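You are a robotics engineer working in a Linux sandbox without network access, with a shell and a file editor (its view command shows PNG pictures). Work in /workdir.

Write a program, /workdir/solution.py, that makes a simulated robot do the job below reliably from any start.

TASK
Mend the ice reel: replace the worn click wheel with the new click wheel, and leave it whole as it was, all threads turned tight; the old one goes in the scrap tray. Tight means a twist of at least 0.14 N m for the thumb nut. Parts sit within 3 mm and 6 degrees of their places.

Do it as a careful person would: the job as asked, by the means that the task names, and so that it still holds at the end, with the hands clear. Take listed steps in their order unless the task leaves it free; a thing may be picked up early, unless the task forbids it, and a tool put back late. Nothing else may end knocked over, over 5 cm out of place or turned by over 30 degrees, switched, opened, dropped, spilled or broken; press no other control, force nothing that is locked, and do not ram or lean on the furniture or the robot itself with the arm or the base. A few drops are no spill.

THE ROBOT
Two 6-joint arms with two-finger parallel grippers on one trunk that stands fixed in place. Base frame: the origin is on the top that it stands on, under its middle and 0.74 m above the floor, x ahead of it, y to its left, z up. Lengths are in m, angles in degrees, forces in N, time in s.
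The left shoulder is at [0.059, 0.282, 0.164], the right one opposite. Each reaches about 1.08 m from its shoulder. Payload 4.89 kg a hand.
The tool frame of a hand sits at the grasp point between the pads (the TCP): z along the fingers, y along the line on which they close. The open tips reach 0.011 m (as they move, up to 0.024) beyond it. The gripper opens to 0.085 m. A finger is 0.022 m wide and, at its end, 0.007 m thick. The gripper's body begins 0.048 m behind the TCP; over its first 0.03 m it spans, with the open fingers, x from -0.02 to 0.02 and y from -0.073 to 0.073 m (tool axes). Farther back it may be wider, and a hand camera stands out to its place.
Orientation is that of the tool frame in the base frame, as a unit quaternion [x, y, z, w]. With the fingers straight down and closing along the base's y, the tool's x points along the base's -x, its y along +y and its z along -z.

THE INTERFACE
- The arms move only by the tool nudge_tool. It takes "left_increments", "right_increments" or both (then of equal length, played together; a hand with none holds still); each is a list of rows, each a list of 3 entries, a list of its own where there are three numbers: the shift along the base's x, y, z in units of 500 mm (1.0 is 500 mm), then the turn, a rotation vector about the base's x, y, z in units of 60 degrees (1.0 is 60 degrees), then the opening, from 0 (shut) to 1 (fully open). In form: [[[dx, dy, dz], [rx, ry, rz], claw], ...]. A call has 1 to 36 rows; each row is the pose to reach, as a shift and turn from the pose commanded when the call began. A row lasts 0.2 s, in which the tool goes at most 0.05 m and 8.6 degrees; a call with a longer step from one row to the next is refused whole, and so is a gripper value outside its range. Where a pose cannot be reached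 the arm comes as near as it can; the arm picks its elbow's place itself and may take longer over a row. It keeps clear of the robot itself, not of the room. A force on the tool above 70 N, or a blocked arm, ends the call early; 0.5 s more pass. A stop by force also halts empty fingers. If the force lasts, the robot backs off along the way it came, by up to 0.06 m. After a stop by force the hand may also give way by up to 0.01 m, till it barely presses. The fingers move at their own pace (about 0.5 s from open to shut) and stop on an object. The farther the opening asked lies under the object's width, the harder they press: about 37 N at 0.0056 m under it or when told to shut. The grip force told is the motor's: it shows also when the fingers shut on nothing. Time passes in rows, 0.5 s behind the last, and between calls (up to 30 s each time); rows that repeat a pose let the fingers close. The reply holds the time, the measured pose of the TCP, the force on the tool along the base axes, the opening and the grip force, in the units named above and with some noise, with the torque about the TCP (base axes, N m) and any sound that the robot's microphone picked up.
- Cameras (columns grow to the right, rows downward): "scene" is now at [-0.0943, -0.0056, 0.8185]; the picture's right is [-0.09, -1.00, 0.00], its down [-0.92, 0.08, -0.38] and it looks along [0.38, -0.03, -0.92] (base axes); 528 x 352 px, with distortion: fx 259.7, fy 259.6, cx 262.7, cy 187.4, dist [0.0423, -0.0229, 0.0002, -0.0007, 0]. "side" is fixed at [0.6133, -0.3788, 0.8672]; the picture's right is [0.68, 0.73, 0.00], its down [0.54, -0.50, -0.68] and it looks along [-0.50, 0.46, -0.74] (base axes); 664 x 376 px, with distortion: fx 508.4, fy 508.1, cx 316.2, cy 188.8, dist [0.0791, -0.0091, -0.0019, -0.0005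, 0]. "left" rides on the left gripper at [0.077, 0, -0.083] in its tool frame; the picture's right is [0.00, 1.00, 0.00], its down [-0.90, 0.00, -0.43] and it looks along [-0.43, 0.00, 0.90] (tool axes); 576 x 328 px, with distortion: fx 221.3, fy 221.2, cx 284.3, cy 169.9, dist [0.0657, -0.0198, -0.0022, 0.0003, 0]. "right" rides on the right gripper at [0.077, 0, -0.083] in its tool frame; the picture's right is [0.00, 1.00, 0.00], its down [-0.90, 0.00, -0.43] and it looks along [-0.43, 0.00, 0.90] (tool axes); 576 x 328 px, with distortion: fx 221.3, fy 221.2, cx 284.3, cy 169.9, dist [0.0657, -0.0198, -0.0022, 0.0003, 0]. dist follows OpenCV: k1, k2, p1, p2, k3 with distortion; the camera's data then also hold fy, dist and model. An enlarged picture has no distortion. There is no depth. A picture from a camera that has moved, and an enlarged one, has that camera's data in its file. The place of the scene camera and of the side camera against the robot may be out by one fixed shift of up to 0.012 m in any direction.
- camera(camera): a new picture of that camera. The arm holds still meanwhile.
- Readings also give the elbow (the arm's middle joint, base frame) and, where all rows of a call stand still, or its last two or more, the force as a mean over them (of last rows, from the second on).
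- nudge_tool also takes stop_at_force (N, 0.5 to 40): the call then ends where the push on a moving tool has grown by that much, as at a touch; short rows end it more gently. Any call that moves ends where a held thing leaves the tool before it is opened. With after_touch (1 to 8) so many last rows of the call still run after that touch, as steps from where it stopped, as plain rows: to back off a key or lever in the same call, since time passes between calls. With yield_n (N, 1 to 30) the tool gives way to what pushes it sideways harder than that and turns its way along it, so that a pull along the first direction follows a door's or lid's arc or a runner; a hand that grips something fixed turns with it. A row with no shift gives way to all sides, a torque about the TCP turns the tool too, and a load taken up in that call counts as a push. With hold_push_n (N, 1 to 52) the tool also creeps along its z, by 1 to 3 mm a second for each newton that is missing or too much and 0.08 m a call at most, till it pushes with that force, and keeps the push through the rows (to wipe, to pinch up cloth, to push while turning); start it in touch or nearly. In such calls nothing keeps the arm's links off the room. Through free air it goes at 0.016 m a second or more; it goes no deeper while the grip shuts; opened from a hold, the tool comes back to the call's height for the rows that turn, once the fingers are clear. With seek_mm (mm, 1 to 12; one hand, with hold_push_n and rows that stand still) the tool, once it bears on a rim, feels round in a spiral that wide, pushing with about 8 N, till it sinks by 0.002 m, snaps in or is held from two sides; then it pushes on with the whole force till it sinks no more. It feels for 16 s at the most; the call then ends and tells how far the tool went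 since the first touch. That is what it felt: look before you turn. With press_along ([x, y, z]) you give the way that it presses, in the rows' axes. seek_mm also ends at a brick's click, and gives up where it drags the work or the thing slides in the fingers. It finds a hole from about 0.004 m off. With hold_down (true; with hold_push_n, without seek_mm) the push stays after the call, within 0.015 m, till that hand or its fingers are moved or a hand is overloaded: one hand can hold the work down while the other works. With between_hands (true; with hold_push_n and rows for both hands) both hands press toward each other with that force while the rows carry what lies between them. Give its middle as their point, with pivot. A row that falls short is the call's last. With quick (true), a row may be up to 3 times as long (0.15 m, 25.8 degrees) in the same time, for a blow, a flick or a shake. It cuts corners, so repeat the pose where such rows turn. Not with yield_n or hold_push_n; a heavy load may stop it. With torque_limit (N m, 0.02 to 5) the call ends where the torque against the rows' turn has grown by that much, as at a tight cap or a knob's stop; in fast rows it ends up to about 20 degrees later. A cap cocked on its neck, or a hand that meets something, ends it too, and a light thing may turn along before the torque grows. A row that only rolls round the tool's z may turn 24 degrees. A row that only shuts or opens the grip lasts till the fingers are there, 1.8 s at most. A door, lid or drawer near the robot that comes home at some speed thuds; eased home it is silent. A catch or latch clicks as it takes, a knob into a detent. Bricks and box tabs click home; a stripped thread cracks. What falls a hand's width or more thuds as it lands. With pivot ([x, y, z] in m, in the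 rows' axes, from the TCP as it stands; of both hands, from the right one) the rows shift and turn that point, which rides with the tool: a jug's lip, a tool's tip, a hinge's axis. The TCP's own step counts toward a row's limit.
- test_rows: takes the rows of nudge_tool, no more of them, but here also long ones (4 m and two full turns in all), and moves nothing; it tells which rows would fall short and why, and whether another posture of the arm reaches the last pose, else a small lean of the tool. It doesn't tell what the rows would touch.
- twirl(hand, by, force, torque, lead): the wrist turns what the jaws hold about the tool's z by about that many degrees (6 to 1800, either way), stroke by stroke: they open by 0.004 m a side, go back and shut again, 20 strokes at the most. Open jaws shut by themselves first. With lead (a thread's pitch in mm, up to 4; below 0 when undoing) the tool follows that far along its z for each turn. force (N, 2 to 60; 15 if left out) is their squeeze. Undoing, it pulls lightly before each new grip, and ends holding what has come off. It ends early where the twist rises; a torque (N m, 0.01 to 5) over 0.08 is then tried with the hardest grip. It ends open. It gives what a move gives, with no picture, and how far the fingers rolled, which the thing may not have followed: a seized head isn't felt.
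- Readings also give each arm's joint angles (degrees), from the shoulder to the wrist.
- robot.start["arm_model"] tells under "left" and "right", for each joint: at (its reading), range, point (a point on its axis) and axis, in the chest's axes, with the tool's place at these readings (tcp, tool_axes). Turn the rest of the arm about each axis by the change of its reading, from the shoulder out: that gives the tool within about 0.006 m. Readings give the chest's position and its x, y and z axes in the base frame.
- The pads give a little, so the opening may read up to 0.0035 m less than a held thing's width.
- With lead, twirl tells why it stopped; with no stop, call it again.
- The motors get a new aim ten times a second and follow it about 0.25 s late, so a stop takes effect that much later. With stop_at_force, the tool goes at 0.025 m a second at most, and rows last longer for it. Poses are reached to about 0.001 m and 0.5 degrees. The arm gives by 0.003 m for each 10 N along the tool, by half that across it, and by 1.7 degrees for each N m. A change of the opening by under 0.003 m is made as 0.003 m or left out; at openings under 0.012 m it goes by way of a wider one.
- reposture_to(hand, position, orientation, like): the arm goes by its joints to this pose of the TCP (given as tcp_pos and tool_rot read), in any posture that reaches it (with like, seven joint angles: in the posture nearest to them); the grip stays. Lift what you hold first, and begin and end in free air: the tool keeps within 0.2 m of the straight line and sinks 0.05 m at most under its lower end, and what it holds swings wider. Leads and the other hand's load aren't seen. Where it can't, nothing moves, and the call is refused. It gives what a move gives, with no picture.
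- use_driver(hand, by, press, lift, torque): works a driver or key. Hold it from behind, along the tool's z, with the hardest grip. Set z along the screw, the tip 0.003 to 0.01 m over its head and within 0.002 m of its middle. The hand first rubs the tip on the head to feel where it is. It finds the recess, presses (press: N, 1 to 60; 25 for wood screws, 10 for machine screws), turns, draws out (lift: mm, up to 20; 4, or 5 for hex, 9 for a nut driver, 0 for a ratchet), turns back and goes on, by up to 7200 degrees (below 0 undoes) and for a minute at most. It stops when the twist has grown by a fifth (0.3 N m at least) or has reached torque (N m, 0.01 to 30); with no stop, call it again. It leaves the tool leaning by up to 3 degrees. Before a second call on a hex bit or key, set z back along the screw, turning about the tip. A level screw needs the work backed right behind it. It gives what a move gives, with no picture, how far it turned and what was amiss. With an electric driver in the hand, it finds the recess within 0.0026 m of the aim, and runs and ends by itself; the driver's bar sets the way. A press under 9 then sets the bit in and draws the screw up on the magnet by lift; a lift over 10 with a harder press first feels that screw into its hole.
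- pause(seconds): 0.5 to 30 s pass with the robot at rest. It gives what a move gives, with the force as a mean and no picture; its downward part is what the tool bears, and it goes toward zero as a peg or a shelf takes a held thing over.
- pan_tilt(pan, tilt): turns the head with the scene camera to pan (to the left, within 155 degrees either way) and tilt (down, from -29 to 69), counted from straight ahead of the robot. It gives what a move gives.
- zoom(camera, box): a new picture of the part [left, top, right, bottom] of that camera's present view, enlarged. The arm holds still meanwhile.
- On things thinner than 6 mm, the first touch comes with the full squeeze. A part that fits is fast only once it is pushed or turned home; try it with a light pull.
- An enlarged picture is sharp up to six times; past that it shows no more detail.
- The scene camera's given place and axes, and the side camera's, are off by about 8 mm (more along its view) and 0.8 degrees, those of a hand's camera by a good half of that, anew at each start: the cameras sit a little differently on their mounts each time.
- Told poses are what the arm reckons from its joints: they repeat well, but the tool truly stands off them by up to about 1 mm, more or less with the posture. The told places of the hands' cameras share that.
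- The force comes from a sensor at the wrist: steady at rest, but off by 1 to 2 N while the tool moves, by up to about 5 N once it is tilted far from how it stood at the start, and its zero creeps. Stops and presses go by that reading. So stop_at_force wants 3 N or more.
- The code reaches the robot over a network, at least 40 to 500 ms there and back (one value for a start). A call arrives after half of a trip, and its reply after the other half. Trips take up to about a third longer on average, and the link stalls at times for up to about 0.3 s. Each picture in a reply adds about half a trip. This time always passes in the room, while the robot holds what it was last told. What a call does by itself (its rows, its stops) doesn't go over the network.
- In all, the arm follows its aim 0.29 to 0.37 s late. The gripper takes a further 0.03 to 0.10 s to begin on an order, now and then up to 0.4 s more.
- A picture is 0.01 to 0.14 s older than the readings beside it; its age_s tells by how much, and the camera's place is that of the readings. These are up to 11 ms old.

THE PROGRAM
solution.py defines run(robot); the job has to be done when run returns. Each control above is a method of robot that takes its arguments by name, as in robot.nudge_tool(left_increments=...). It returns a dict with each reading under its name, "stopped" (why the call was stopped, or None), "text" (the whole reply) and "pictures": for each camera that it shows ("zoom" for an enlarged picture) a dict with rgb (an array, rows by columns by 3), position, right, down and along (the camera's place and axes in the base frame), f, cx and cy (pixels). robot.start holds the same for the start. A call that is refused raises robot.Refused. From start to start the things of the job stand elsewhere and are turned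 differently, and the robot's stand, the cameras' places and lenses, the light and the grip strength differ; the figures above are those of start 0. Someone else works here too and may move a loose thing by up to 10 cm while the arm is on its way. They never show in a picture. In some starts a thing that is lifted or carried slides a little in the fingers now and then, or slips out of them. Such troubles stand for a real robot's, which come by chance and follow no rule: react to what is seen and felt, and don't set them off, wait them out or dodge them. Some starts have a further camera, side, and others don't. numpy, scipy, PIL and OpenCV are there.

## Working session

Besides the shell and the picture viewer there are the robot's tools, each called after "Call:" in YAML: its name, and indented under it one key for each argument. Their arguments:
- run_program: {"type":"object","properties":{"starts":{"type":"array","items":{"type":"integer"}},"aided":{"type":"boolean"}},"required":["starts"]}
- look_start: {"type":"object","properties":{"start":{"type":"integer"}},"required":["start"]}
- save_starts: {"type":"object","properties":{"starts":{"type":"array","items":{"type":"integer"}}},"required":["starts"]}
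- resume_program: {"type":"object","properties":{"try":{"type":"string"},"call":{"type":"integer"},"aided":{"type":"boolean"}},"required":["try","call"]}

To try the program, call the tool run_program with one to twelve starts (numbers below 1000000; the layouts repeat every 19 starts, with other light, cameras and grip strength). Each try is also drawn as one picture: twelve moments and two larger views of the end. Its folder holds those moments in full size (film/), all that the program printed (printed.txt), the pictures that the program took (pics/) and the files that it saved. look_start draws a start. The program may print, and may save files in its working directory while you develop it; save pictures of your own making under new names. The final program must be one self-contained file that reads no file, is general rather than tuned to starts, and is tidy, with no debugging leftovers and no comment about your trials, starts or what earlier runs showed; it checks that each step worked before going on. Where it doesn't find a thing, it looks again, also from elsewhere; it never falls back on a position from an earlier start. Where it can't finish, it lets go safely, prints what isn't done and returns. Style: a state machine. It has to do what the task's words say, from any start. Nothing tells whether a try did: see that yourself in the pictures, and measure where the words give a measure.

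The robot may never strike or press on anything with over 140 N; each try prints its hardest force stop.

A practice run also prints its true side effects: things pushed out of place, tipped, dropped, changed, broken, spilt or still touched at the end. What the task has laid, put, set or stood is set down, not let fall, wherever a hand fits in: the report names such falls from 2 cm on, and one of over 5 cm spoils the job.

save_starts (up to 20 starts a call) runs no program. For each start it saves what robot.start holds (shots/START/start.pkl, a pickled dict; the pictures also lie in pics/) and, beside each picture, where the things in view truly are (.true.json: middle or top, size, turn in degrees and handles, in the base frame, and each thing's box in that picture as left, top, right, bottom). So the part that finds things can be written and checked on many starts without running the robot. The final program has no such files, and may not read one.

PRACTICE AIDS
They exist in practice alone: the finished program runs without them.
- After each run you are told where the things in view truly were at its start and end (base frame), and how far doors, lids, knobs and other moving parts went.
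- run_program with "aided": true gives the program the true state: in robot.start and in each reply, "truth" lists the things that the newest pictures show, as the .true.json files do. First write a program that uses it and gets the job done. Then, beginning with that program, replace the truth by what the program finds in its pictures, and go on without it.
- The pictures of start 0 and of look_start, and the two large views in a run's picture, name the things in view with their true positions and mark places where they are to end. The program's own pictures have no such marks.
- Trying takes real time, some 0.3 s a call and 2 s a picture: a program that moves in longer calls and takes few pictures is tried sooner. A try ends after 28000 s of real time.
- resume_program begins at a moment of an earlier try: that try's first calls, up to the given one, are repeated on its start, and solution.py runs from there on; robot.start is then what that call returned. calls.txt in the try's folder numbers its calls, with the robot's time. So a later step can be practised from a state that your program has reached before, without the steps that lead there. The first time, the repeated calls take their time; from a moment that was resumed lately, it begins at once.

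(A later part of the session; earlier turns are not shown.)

```bash
cd /workdir && cat src/d_job.py
```

```text
# ------------------------------------------------------------------------------------------------
# The job
# ------------------------------------------------------------------------------------------------

HIGH = 0.40                 # height of the TCP over everything on the table
TRAVEL = 0.15               # ... and over all but the leaflet
HOVER = 0.06                # from where a part is sighted, over its grip
PARKED = (160.0, 0.45)      # azimuth (outward) and reach of the arm that does not work
TIP_GAP = 0.0015            # between the finger tips and what a part stands on
NUT_TIP_GAP = 0.0035        # ... so that they pass over the crank knob while the nut turns
AIM_TWIST = 0.21            # N m
TRIES = 8                   # for each step
LOOKOUTS = ((0.30, -0.12, 0), (0.30, 0.12, 0), (0.36, -0.30, 0),
            (0.24, -0.15, 90), (0.26, 0.05, -90), (0.42, -0.20, -60))


class State(enum.Enum):
    SURVEY = enum.auto()
    CALIBRATE = enum.auto()
    NEXT_STEP = enum.auto()
    UNSCREW = enum.auto()
    LOCATE = enum.auto()
    GRASP = enum.auto()
    SET_ASIDE = enum.auto()
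    SCRAP = enum.auto()
    FIT = enum.auto()
    START_THREAD = enum.auto()
    TIGHTEN = enum.auto()
    INSPECT = enum.auto()
    RECOVER = enum.auto()
    GIVE_UP = enum.auto()
    DONE = enum.auto()


class Job:
    """The state machine. Each state is a method of its name that gives the next state."""

    def __init__(self, robot):
        self.robot = robot
        readings = dict(robot.start)
        self.arms = [Arm(robot, readings, side) for side in ("right", "left")]
        self.arm = None                     # the one at work
        self.parts = self.nut, self.collar, self.spool, self.worn, self.new = make_parts()
        self.room = Room(self.parts)
        self.steps = [(self.nut, Place.TABLE), (self.collar, Place.TABLE),
                      (self.spool, Place.TABLE), (self.worn, Place.TRAY),
                      (self.new, Place.SPINDLE), (self.spool, Place.SPINDLE),
                      (self.collar, Place.SPINDLE), (self.nut, Place.SPINDLE)]
        self.held = None                    # the held part's foot, in the tool frame
        self.threaded = True                # the nut is on its thread
        self.turned = 0.0                   # how far the nut has been turned on again
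        self.tight = False
        self.troubles = 0

    @property
    def part(self):
        return self.steps[0][0]

    @property
    def goal(self):
        return self.steps[0][1]

    def run(self):
        state = State.SURVEY
        while state is not State.DONE:
            try:
                state = getattr(self, state.name.lower())()
            except (Trouble, self.robot.Refused) as trouble:
                print(f"{state.name.lower()}: {trouble}")
                self.troubles += 1
                if state is State.GIVE_UP:
                    return
                state = State.RECOVER if self.troubles < TRIES else State.GIVE_UP

    # Planning

    def parked(self, arm):
        return arm.swung(-arm.handed * PARKED[0], PARKED[1], HIGH)

    def clearance(self, arm, pose, opening, but=None):
        """The least gap that the arm and its load leave at a pose; below 0 it can't be there."""
        links = arm.links(pose)
        if links is None:
            return -1.0
        near, forearm, wrist = links
        rotation = attitude(pose)
        hand = hand_spheres(opening)
        hand[:, :3] = pose[:3] + rotation.apply(hand[:, :3])
        moving = np.vstack([hand, wrist, forearm])
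        margin = np.where(moving[:, 3] > 0, moving[:, 3] + 0.006, 0)
        other = next(a for a in self.arms if a is not arm)
        return min((self.room.distance(moving[:, :3], but) - margin).min(),
                   sphere_gap(np.vstack([hand, wrist]), near) - 0.008,
                   sphere_gap(moving, other.links(self.parked(other))[0]) - 0.008)

    def rank(self, arm, poses, opening, but=None):
        """The poses that can be reached from above, with their merits, best first."""
        ranked = []
        for pose in poses:
            gap = 1.0
            for rise in (0.0, 0.015, HOVER, max(TRAVEL - pose[2], HOVER)):
                if gap > 0:
                    gap = min(gap, self.clearance(arm, at_height(pose, pose[2] + rise), opening, but))
            if gap > 0:
                twist = abs(pose[3] - arm.azimuth(pose))
                ranked.append((min(gap, 0.018) - 0.0009 * abs(pose[4]) - 1e-5 * twist, pose))
        return sorted(ranked, key=lambda entry: -entry[0])

    def route(self, pose, then=()):
        """Waypoints up, across and down to a pose, from which the arm can go on; or None."""
        arm = self.arm
        opening = float(arm.read("grip_width"))
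        middle = np.array([*self.room.rod[:2], 0] if self.room.rod is not None else [0.3, 0, 0])
        for z, detour in itertools.product((TRAVEL, 0.22, 0.33, HIGH), (False, True)):
            start = at_height(arm.pose, max(arm.pose[2], z))
            end = at_height(pose, max(pose[2], z))
            across = [start, arm.posed(middle + z * UP, (start[3] + end[3]) / 2), end]
            if not detour:
                del across[1]
            path = [a + (b - a) * t for a, b in zip(across, across[1:])
                    for t in np.linspace(0, 1, 16)]
            if (all(self.clearance(arm, p, opening) > 0 for p in path)
                    and arm.can_follow([*across, pose, *then])):
                return [*across, pose]
        return None

    def travel(self, pose):
        waypoints = self.route(pose)
        if waypoints is None:
            raise Trouble("no clear way")
        self.arm.move(*waypoints)

    def approach(self, ranked, above):
        """Goes so far above the best of the ranked poses that the arm really reaches."""
        for _, pose in ranked[:30]:
            waypoints = self.route(at_height(pose, pose[2] + above), [pose])
            if waypoints is not None:
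                self.arm.move(*waypoints)
                return pose
        raise Trouble("the place is out of reach")

    def swing(self, arm, azimuth):
        """Raises an arm over everything, draws it in and turns it to point that way."""
        arm.move(at_height(arm.pose, max(arm.pose[2], HIGH - 0.06)))
        turns = np.linspace(arm.azimuth(arm.pose), azimuth, 12)
        arm.move(*[arm.swung(a, PARKED[1], HIGH) for a in turns], speed=0.24)

    def employ(self, arm):
        """Makes this the arm at work, and swings the other one out of the way."""
        if arm is self.arm:
            return
        for other in self.arms:
            if other is not arm:
                self.swing(other, -other.handed * PARKED[0])
        self.swing(arm, arm.handed * 30.0)
        self.arm = arm

    def best_arm(self, ranking):
        """The arm whose ranked poses are best, with some favour for the one at work."""
        merits = {}
        for arm in self.arms:
            ranked = ranking(arm)
            if ranked:
                merits[arm] = ranked[0][0] + (0.006 if arm is self.arm else 0.0)
        if not merits:
            raise Trouble("neither hand can get there")
        return max(merits, key=merits.get)

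    def open_for(self, part):
        return min(2 * part.radius + 0.016, FULL_OPENING)

    def on_axis(self, arm, z):
        return np.array([*arm.axis[:2], z])

    def grips(self, arm, part):
        """Ranked poses in which the fingers stand round a part."""
        on_spindle = part.place is Place.SPINDLE
        foot = self.on_axis(arm, part.seat) if on_spindle else part.foot
        gap = NUT_TIP_GAP if part is self.nut else TIP_GAP
        poses = []
        for yaw, lean in grid(np.arange(0, 360, 15), [0] if on_spindle else [0, 10, 18, -10, -18]):
            tips = foot + (gap + 0.011 * abs(np.sin(np.radians(lean)))) * UP
            along = attitude([0, 0, 0, yaw, lean]).apply(UP)
            point = tips + 0.004 * (UP + along) - tip_reach(2 * part.radius) * along
            poses.append(arm.posed(point, yaw, lean))
        return self.rank(arm, poses, self.open_for(part), part)

    def holding_at(self, arm, foot, yaw, lean, held=None):
        """The pose that puts the held part's foot there."""
        offset = attitude([0, 0, 0, yaw, lean]).apply(self.held if held is None else held)
        return arm.posed(foot - offset, yaw, lean)

    def tray_poses(self, arm):
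        """Ranked poses that put the worn wheel down on the tray's floor."""
        held = self.held
        if held is None:
            held = (tip_reach(2 * self.worn.radius) + TIP_GAP) * UP
        tray = self.room.tray
        poses = []
        for shift, turn, lean in grid([0, -0.012, 0.012], np.arange(0, 360, 30),
                                      [0, 10, 18, 26, -10, -18, -26]):
            z = TRAY_FLOOR + self.worn.radius * abs(np.sin(np.radians(lean)))
            foot = placed(np.array([[shift, 0, z]]), tray)[0, 0]
            poses.append(self.holding_at(arm, foot, tray[2] + turn, lean, held))
        return self.rank(arm, poses, 2 * self.worn.radius + 0.01, self.worn)

    def free_poses(self, lean):
        """Ranked poses that put the held part down on a free spot of the table near the reel."""
        part, rod = self.part, self.room.rod
        spots = area((0.15, 0.5), (-0.3, 0.3), 0.015)
        free = np.min([self.room.distance(spots + z * UP, part) for z in (0.005, 0.03)], axis=0)
        for arm in self.arms:
            free = np.minimum(free, np.linalg.norm((spots - arm.shoulder)[:, :2], axis=1) - 0.28)
        merit = (np.minimum(free - part.radius, 0.055)
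                 - 0.08 * np.linalg.norm(spots[:, :2] - rod[:2], axis=1))
        merit[[self.room.in_tray(spot) for spot in spots]] = -1.0
        ranked = []
        for k in np.argsort(-merit)[:24:3]:
            poses = [self.holding_at(self.arm, spots[k], yaw, lean) for yaw in range(0, 360, 30)]
            ranked += [(m + 0.5 * merit[k], pose)
                       for m, pose in self.rank(self.arm, poses, self.open_for(part), part)[:3]]
        return sorted(ranked, key=lambda entry: -entry[0])

    # Finding

    def look(self, point=None, half=0.0):
        view = self.arm.look(point, half)
        if self.room.leaflet is not None:
            face = leaflet_face([-1.03, 1.03], [-0.02, 1.02])
            view.hide(placed(face, self.room.leaflet)[0])
        return view

    def sight(self, part, near, within):
        """Looks closely for a part so far round a place; gives its foot and the view, or None."""
        view = self.look(near + part.height * UP, within + part.radius + 0.008)
        poses = area(near[0] + spread(within, 2), near[1] + spread(within, 2), 0.0015)
        fits = [fit_rims(view, part, foot + part.height * UP, 0.006)
                for foot in spot_discs(view, part, near[2], poses, 2)]
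        top, _, match = max(fits, key=lambda fit: fit[2], default=(None, None, 0.0))
        if match < (0.13 if part.rims is self.worn.rims else 0.24):
            return None
        return top - part.height * UP, view

    def scan(self, part, view):
        """Looks for a loose part in a whole view, and notes where it lies."""
        for foot in spot_discs(view, part, 0.0, area(TABLE_X, TABLE_Y, 0.003), 4):
            if self.room.in_tray(foot):
                foot[2] = TRAY_FLOOR
            seen = self.sight(part, foot, 0.008)
            if seen is not None:
                part.foot = seen[0]
                part.place = Place.TRAY if self.room.in_tray(part.foot) else Place.TABLE
                return True
        return False

    def lookouts(self):
        """Whole views from here, and then from one high place after the other."""
        yield self.look()
        for z, (x, y, yaw) in itertools.product((HIGH, 0.24), LOOKOUTS):
            waypoints = self.route(self.arm.posed(np.array([x, y, z]), yaw))
            if waypoints is not None:
                self.arm.move(*waypoints)
                yield self.look()

    def seated(self, part):
        """Whether a part shows on the spindle at its height, seen from straight over it."""
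        arm = self.arm
        seat = self.on_axis(arm, part.seat)
        view = self.look(seat + part.height * UP, part.radius + 0.012)
        if not spot_discs(view, part, part.seat, grid([seat[0]], [seat[1]], [0.0]), 1):
            return None
        top, _, match = fit_rims(view, part, seat + part.height * UP, 0.004)
        there = match > 0.1 and np.linalg.norm((top - seat)[:2]) < 0.0013
        return view if there else None

    def check_hold(self):
        """Measures how the part sits in the fingers; gives its top, its tilt and the view."""
        arm, part = self.arm, self.part
        if arm.read("grip_width") < 2 * part.radius - 0.006:
            raise Trouble(f"the {part.name} is not in the fingers")
        expected = arm.from_tool(self.held) + part.height * UP
        view = arm.look(expected, part.radius + 0.012)
        top, axis, match = fit_rims(view, part, expected, 0.008, deep=0.008, tip=16,
                                    hinge=arm.rotation.apply([0, 1, 0]))
        held = arm.to_tool(top - part.height * axis)
        self.slid = held - self.held
        self.held = held
        return top, np.degrees(np.arccos(axis[2])), view

    # Handling

    def let_go(self, place):
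        """Opens the fingers round the part, and rises to where it can be seen."""
        arm, part = self.arm, self.part
        part.foot, part.place = arm.from_tool(self.held), place
        part.foot[2] = {Place.TABLE: 0.0, Place.TRAY: TRAY_FLOOR, Place.SPINDLE: part.seat}[place]
        self.held = None
        arm.set_opening(2 * part.radius + 0.01)
        arm.move(at_height(arm.pose, max(arm.pose[2] + HOVER, TRAVEL * (place is Place.SPINDLE))),
                 speed=0.1)

    def put_down(self, pose, place):
        """Lowers the held part until it stands, lets go, and looks whether it lies there."""
        arm, part = self.arm, self.part
        if not (arm.feel(pose[2] + 0.004, 0.025) or arm.feel(pose[2] - 0.008, 0.005)):
            raise Trouble(f"the {part.name} found nothing to stand on")
        if arm.tcp[2] > pose[2] + 0.012:
            raise Trouble(f"something is in the way of the {part.name}")
        self.let_go(place)
        seen = self.sight(part, part.foot, 0.02)
        if seen is None:
            part.foot = None
            raise Trouble(f"the {part.name} is not where it was put")
        part.foot = seen[0]

    def over_spindle(self, yaw):
        """Brings the held part just over the spindle; gives its top and the view of it."""
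        arm = self.arm
        foot = self.on_axis(arm, SPINDLE_TOP + 0.016)
        self.travel(self.holding_at(arm, foot, yaw, 0.0))
        return self.check_hold()

    def enter(self, yaw, depth):
        """Lowers the held part's bore over the end of the spindle, by so much at least."""
        arm = self.arm
        level = self.holding_at(arm, self.on_axis(arm, SPINDLE_TOP), yaw, 0.0)
        arm.move(at_height(level, level[2] + 0.004), speed=0.05)
        arm.settle()
        arm.feel(level[2] - 0.008, 0.005, force=6.0)
        if arm.tcp[2] > level[2] - depth:
            arm.play([arm.pose] * 2, hold_push_n=8, seek_mm=4)
            arm.take_stock()
        return level

    # States

    def survey(self):
        """Finds the leaflet, the reel, the tray and the new wheel."""
        room = self.room
        self.employ(self.arms[0])
        self.travel(self.arm.posed(np.array([*LOOKOUTS[0][:2], HIGH]), LOOKOUTS[0][2]))
        for view in self.lookouts():
            if room.leaflet is None:
                room.leaflet = find_leaflet(view)
                view = self.look()
            if room.tray is None:
                room.tray = find_tray(view, TABLE_X, TABLE_Y)
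            if room.rod is None:
                self.find_reel(view)
            if self.new.foot is None:
                self.scan(self.new, view)
            if all(thing is not None for thing in (room.leaflet, room.tray, room.rod, self.new.foot)):
                return State.CALIBRATE
        raise Trouble("the reel, the new click wheel or the tray was not found")

    def find_reel(self, view):
        spool = self.spool
        for foot in spot_discs(view, spool, spool.seat, area(TABLE_X, TABLE_Y, 0.004), 3):
            seen = self.sight(spool, foot, 0.01)
            yaw = None if seen is None else find_rod(view, seen[0])
            if yaw is not None:
                self.room.rod, self.room.knob = np.array([*seen[0][:2], yaw]), yaw
                for part in (self.nut, self.collar, spool, self.worn):
                    part.foot = np.array([*seen[0][:2], part.seat])
                return

    def calibrate(self):
        """Sights the spool from all sides with each hand: that gives its camera and the spindle."""
        for arm in self.arms:
            if arm.axis is not None:
                continue
            self.employ(arm)
            top = np.array([*self.room.rod[:2], self.spool.seat + self.spool.height])
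            sightings = []
            for turn, aside, z in ((-135, 0.06, 0.21), (-135, 0, 0.135), (-45, 0, 0.135),
                                   (45, 0, 0.135), (135, 0, 0.135), (135, -0.06, 0.21),
                                   (45, 0, 0.25)):
                yaw = arm.azimuth(top) + turn
                point = top * [1, 1, 0] + aside * heading(yaw + 90) + z * UP
                pose = arm.posed(point, yaw)
                if self.clearance(arm, pose, FULL_OPENING) <= 0:
                    continue
                if sightings:
                    arm.move(pose)
                else:
                    self.travel(pose)
                picture = arm.look(top, 0.045).picture
                view = View(picture)
                seen, _, match = fit_rims(view, self.spool, top, 0.016, deep=0.012)
                if match > 0.2:
                    sightings.append((picture, view.axes @ (seen - view.position)))
            if len(sightings) < 5:
                raise Trouble("the spool was not seen from enough sides")
            mount, axis, misfit = solve_mount(sightings, top)
            if misfit > 0.0004:
                raise Trouble("the sightings of the spool do not agree")
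            arm.mount, arm.axis = mount, axis
            self.room.rod[:2] = axis[:2]
            for part in (self.nut, self.collar, self.spool, self.worn):
                part.foot[:2] = axis[:2]
        self.troubles = 0
        return State.NEXT_STEP

    def next_step(self):
        if any(arm.axis is None for arm in self.arms):
            return State.SURVEY if self.room.rod is None else State.CALIBRATE
        while self.steps and self.part.place is self.goal and self.part.foot is not None:
            if self.goal is Place.SPINDLE and self.part is self.nut and not self.tight:
                return State.TIGHTEN
            self.steps.pop(0)
            self.troubles = 0
        if not self.steps:
            return State.INSPECT
        if self.part.foot is None:
            return State.LOCATE
        return State.UNSCREW if self.part is self.nut and self.threaded else State.GRASP

    def round_nut(self, yaw, foot_z):
        return self.arm.posed(self.on_axis(
            self.arm, foot_z + NUT_TIP_GAP + tip_reach(2 * self.nut.radius)), yaw)

    def unscrew(self):
        """Twirls the thumb nut off its thread."""
        arm, nut = self.arm, self.nut
        yaw = arm.azimuth(arm.axis)
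        pose = self.round_nut(yaw, nut.foot[2])
        arm.set_opening(0.042)
        self.travel(at_height(pose, TRAVEL))
        if arm.feel(pose[2], 0.025):
            raise Trouble("the fingers met something on their way to the thumb nut")
        for _ in range(12):
            arm.move(self.round_nut(yaw, nut.foot[2]))
            reply = arm.twirl(by=-540, lead=-THREAD_PITCH_MM, force=25)
            nut.foot[2] += abs(reply["fingers rolled"]) / 360 * THREAD_PITCH_MM / 1000
            nut.foot[2] = min(nut.foot[2], SPINDLE_TOP)
            if arm.opening == 0:
                self.threaded, nut.place = False, Place.HAND
                self.held = (tip_reach(2 * nut.radius) + NUT_TIP_GAP) * UP
                return self.lift_off()
        raise Trouble("the thumb nut does not come off")

    def lift_off(self):
        arm = self.arm
        clear = SPINDLE_TOP + 0.004 + self.held[2]
        if arm.pose[2] < clear and arm.feel(clear, 0.02, force=30.0):
            raise Trouble(f"the {self.part.name} does not come off the spindle")
        arm.move(at_height(arm.pose, TRAVEL), speed=0.1)
        self.check_hold()
        return State.SCRAP if self.goal is Place.TRAY else State.SET_ASIDE

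    def locate(self):
        """Looks for a part whose place is not known: on the spindle, then all over the table."""
        arm, part = self.arm, self.part
        arm.set_opening(FULL_OPENING)
        self.travel(arm.posed(self.on_axis(arm, TRAVEL), arm.pose[3]))
        if self.seated(part):
            part.foot, part.place = self.on_axis(arm, part.seat), Place.SPINDLE
            return State.NEXT_STEP
        for view in self.lookouts():
            if self.scan(part, view):
                return State.NEXT_STEP
        raise Trouble(f"the {part.name} was not found")

    def grasp(self):
        """Sights the part from just above, takes it by its rim and lifts it."""
        part = self.part
        on_spindle = part.place is Place.SPINDLE
        if on_spindle and self.goal is Place.TRAY:
            self.employ(self.best_arm(self.tray_poses))
        elif not on_spindle:
            self.employ(self.best_arm(lambda arm: self.grips(arm, part)))
        arm = self.arm
        arm.set_opening(self.open_for(part))
        pose = self.approach(self.grips(arm, part), HOVER)
        if on_spindle:
            view = self.seated(part)
            if view is None:
                raise Trouble(f"the {part.name} does not show on the spindle")
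            if part is self.spool:
                self.room.knob = knob_heading(view, self.on_axis(arm, part.seat + part.height))
            foot = self.on_axis(arm, part.seat)
        else:
            seen = self.sight(part, part.foot, 0.025)
            if seen is None:
                part.foot = None
                return State.LOCATE
            foot, shift = seen[0], seen[0] - part.foot
            part.foot = foot
            if np.linalg.norm(shift) > 0.008:
                return State.GRASP
            pose = pose + np.append(shift, [0, 0])
        arm.move(at_height(pose, pose[2] + part.height + 0.012), speed=0.1)
        if arm.feel(pose[2], 0.02) and arm.tcp[2] > pose[2] + 0.002:
            raise Trouble(f"the fingers met something on their way to the {part.name}")
        self.held = arm.to_tool(foot) * [1, 0, 1]
        if abs(arm.set_opening(0.0) - 2 * part.radius) > 0.005:
            raise Trouble(f"the fingers did not shut on the {part.name}")
        part.place = Place.HAND
        if on_spindle:
            return self.lift_off()
        arm.move(at_height(pose, pose[2] + 0.03), speed=0.05)
        if self.goal is Place.TRAY:
            return State.SCRAP
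        if pose[4] != 0 or self.goal is Place.TABLE:
            return State.SET_ASIDE
        return State.START_THREAD if part is self.nut else State.FIT

    def set_aside(self):
        """Stands the held part on a free spot of the table."""
        pose = self.approach(self.free_poses(round(self.arm.pose[4])), 0.035)
        self.put_down(pose, Place.TABLE)
        return State.NEXT_STEP

    def scrap(self):
        """Lays the worn wheel in the tray, after a look at where the tray stands now."""
        room = self.room
        for _ in range(4):
            pose = self.approach(self.tray_poses(self.arm), 0.13)
            tray = find_tray(self.look(), TABLE_X, TABLE_Y)
            if tray is None:
                raise Trouble("the tray was not found")
            moved = np.linalg.norm((tray - room.tray)[:2]) > 0.006 or abs(
                wrap(tray[2] - room.tray[2], 180)) > 8
            room.tray = tray
            if not moved:
                self.arm.move(at_height(pose, pose[2] + 0.04))
                self.put_down(pose, Place.TRAY)
                return State.NEXT_STEP
        raise Trouble("the tray was not seen twice in one place")

    def fit(self):
        """Slides the held part down the spindle to its seat."""
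        arm, part, room = self.arm, self.part, self.room
        yaw = arm.pose[3]
        if part is not self.spool:
            yaw = min((arm.posed(arm.axis, room.rod[2] + turn)[3] for turn in (0, 180)),
                      key=lambda y: abs(y - arm.azimuth(arm.axis)))
        top, tilt, view = self.over_spindle(yaw)
        if tilt > 3:
            return State.SET_ASIDE
        if part is self.spool:
            knob = knob_heading(view, top)
            if knob is None:
                raise Trouble("the spool's knob does not show")
            yaw = arm.pose[3] + wrap(room.knob - knob)
        elif part is self.new:
            yaw = arm.pose[3] + wrap(room.rod[2] - gap_heading(view, top), 360 / TEETH)
        level = self.enter(yaw, 0.006)
        seat = level[2] - SPINDLE_TOP + part.seat
        if arm.tcp[2] > level[2] - 0.004:
            raise Trouble(f"the {part.name} does not go over the spindle")
        if arm.pose[2] > seat + 0.003:
            arm.feel(seat + 0.003, 0.015, force=8.0)
        arm.feel(seat - 0.004, 0.005, force=6.0)
        if arm.tcp[2] > seat + 0.003:
            raise Trouble(f"the {part.name} sticks on the spindle")
        self.let_go(Place.SPINDLE)
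        if not self.seated(part):
            part.foot = None
            raise Trouble(f"the {part.name} is not on its seat")
        return State.NEXT_STEP

    def start_thread(self):
        """Sets the nut on the spindle and gives it a first turn without letting go."""
        arm, nut = self.arm, self.nut
        yaw = arm.azimuth(arm.axis) + 150
        _, tilt, _ = self.over_spindle(yaw)
        if tilt > 3:
            return State.SET_ASIDE
        self.enter(yaw, 0.001)
        foot = self.on_axis(arm, arm.from_tool(self.held)[2])
        turn = [self.holding_at(arm, foot, yaw - a, 0.0) for a in np.arange(7.5, 301, 7.5)]
        arm.play(turn, hold_push_n=5, torque_limit=0.12)
        arm.take_stock()
        self.turned = yaw - arm.pose[3]
        if not arm.feel(arm.pose[2] + 0.005, 0.004):
            raise Trouble("the thumb nut has not taken its thread")
        self.threaded, nut.place, self.held = True, Place.SPINDLE, None
        nut.foot = self.on_axis(arm, SPINDLE_TOP - 0.003)
        arm.set_opening(0.042)
        return State.TIGHTEN

    def tighten(self):
        """Runs the nut down, then turns it on in small steps until the measured twist is enough."""
        arm, nut = self.arm, self.nut
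        yaw = arm.azimuth(arm.axis)
        for _ in range(10):
            arm.move(self.round_nut(yaw, nut.foot[2]))
            reply = arm.twirl(by=720, lead=THREAD_PITCH_MM, force=25, torque=0.17)
            self.turned += reply["fingers rolled"]
            nut.foot[2] = max(nut.foot[2] - reply["fingers rolled"] / 360 * THREAD_PITCH_MM / 1000,
                              nut.seat)
            if reply["stopped"]:
                break
        arm.move(self.round_nut(yaw + 60, nut.foot[2]))
        arm.settle()
        arm.play([arm.pose] * 5)
        slack = arm.read("torque")[2]
        arm.set_opening(0.0)
        twist = 0.0
        for _ in range(60):
            step = 0.6 if twist > 0.1 else 1.5
            arm.play([arm.pose - [0, 0, 0, step, 0]] * 5)
            twist = arm.read("torque")[2] - slack
            if twist >= AIM_TWIST:
                break
        arm.set_opening(0.042)
        arm.move(at_height(arm.pose, TRAVEL), speed=0.1)
        if twist < AIM_TWIST or not self.seated(nut):
            raise Trouble("the thumb nut is not tight on its seat")
        print(f"The thumb nut is tight: {twist:.2f} N m.")
        self.tight = True
        return State.NEXT_STEP

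    def inspect(self):
        self.swing(self.arm, self.arm.handed * 10.0)
        print("The reel is mended.")
        return State.DONE

    def recover(self):
        """After trouble: gets clear, and takes stock of what the hand still holds."""
        arm = self.arm
        arm.take_stock()
        if self.held is not None and arm.read("grip_width") > 2 * self.part.radius - 0.006 \
                and self.part.place is Place.HAND:
            arm.move(at_height(arm.pose, max(arm.pose[2], TRAVEL)), speed=0.05)
            return State.SET_ASIDE
        if self.held is not None:
            self.held, self.part.foot, self.part.place = None, None, Place.TABLE
        arm.set_opening(self.open_for(self.part))
        arm.move(at_height(arm.pose, max(arm.pose[2], TRAVEL)), speed=0.05)
        return State.NEXT_STEP

    def give_up(self):
        for part, goal in self.steps:
            print(f"Not done: the {part.name} is not on the {goal.name.lower()}.")
        return State.DONE


def run(robot):
    Job(robot).run()
```

```bash
cd /workdir && cat dev/hook.py build.sh; ls runs runs/010_start2; wc runs/010_start2/printed.txt
```

```text
# ---- development logging only ----
import pickle as _pk, time as _tm, traceback as _tb
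_LOG = []
_S = {'n': 0, 'truth': None, 'clock': 0, 'job': None}
np.set_printoptions(precision=4, suppress=True, linewidth=200)
_NAMES = {'thumb nut':'thumb nut','drag collar':'drag collar','spool':'reel spool','worn click wheel':'worn click wheel','new click wheel':'new click wheel'}
def _true(name):
    for t in _S['truth'] or []:
        if t['name'] == _NAMES.get(name, name) and ('centre' in t or name == 'scrap tray'):
            return (t.get('centre', t.get('top')), t['yaw'], t.get('tilt'))
class _Spy:
    def __init__(s, r): s._r = r; s.start = r.start; s.Refused = r.Refused
    def __getattr__(s, name):
        f = getattr(s._r, name)
        def g(**k):
            r = f(**k)
            if 'truth' in r and r['pictures']: _S['truth'] = r['truth']
            if 'clock' in r: _S['clock'] = r['clock']
            for p in r['pictures'].values():
                _S['n'] += 1; p['n'] = _S['n']
            extra = ' | '.join(l for l in r['text'].split('\n') if not l.startswith(('left_','right_','chest','head','clock','left joints','right joints')))
            side = 'left' if 'left_increments' in k or k.get('hand') == 'left' else 'right'
            opts = {a: b for a, b in k.items() if not a.endswith('increments')}
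            if name == 'test_rows':
                if 'short' in extra: print('      test_rows', extra[:150])
            elif name not in ('camera', 'zoom'):
                if extra or opts or _S.get('verbose'):
                    print(f"      {_S['clock']} {name} {opts} p {r[side+'_tcp_pos']} F {r[side+'_ft_force']} Tz {r[side+'_torque'][2]} w {r[side+'_grip_width']} :", extra.replace('the force on the tool changed by as much as was asked; the commanded pose now lies on the row\'s line, as far along as the tool got', 'touch')[:260])
            return r
        return g
def _wrapfn(name, show):
    f = globals()[name]
    def g(view, *a, **k):
        r = f(view, *a, **k)
        a2 = [x.name if isinstance(x, Part) else (x if np.size(x) < 20 else None) for x in a]
        part = next((x for x in a if isinstance(x, Part)), None)
        _LOG.append(dict(fn=name, n=view.picture.get('n'), pos=view.position, axes=view.axes, a=a2, k=k, r=r, truth=_S['truth'], state=_S.get('state')))
        if show: print(f"    {name} #{view.picture.get('n')}", show(r, part))
        return r
    globals()[name] = g
_wrapfn('fit_rims', lambda r, p: f"{p.name} mid {r[0]-r[1]*p.height/2} tilt {np.degrees(np.arccos(min(1,r[1][2]))):.1f} m {r[2]:.2f} true {_true(p.name)}")
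_wrapfn('spot_discs', None)
_wrapfn('find_tray', lambda r, p: f"{r} true {_true('scrap tray')}")
_wrapfn('find_leaflet', lambda r, p: f"{r} true {_true('reel leaflet')}")
_wrapfn('find_rod', lambda r, p: r)
_wrapfn('knob_heading', lambda r, p: f"{r} true {_true('spool')}")
_wrapfn('gap_heading', lambda r, p: f"{r} true {_true('new click wheel')}")
_sm = solve_mount
def solve_mount(*a):
    r = _sm(*a); print('    mount', r[0], 'axis', r[1], f'misfit {r[2]*1000:.2f}'); return r
def _wrapstate(name):
    f = getattr(Job, name)
    def g(self):
        _S['state'] = name; _S['verbose'] = name == 'tighten'
        if name != 'next_step': print(f"== {_S['clock']} {name} {self.steps[0][0].name if self.steps else ''} [{self.arm.side if self.arm else ''}] real {_tm.time()-_S['t0']:.0f}")
        return f(self)
    setattr(Job, name, g)
for _s in State:
    if _s is not State.DONE: _wrapstate(_s.name.lower())
_ap = Job.approach
def _approach(self, ranked, above):
    r = _ap(self, ranked, above); print('    approach', self.arm.side, r, 'of', len(ranked), f'merit {ranked[0][0]:.4f}'); return r
Job.approach = _approach
_ch = Job.check_hold
def _check(self, *a, **k):
    before = self.held.copy(); r = _ch(self, *a, **k); print('    hold mm', np.round(before*1000,1), '->', np.round(self.held*1000,1), 'w', self.arm.read('grip_width')); return r
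Job.check_hold = _check
def run(robot):
    _S['t0'] = _tm.time(); _S['truth'] = robot.start.get('truth')
    try:
        Job(_Spy(robot)).run()
    finally:
        print('end real', round(_tm.time()-_S['t0']), 'pictures', _S['n'])
        _pk.dump(_LOG, open('log.pkl', 'wb'))
#!/bin/sh
cd /workdir
cat src/a_model.py src/b_vision.py src/c_arm.py src/d_job.py > solution.py
[ "$1" = dev ] && cat dev/hook.py >> solution.py
python3 -m py_compile solution.py && wc -l solution.py
runs:
002_start0
003_start0
004_start0
005_start0
006_start0
007_start0
008_start0
009_start9
010_start2

runs/010_start2:
calls.txt
film
film.png
log.pkl
pics
printed.txt
solution.py
  193  3125 18720 runs/010_start2/printed.txt
```

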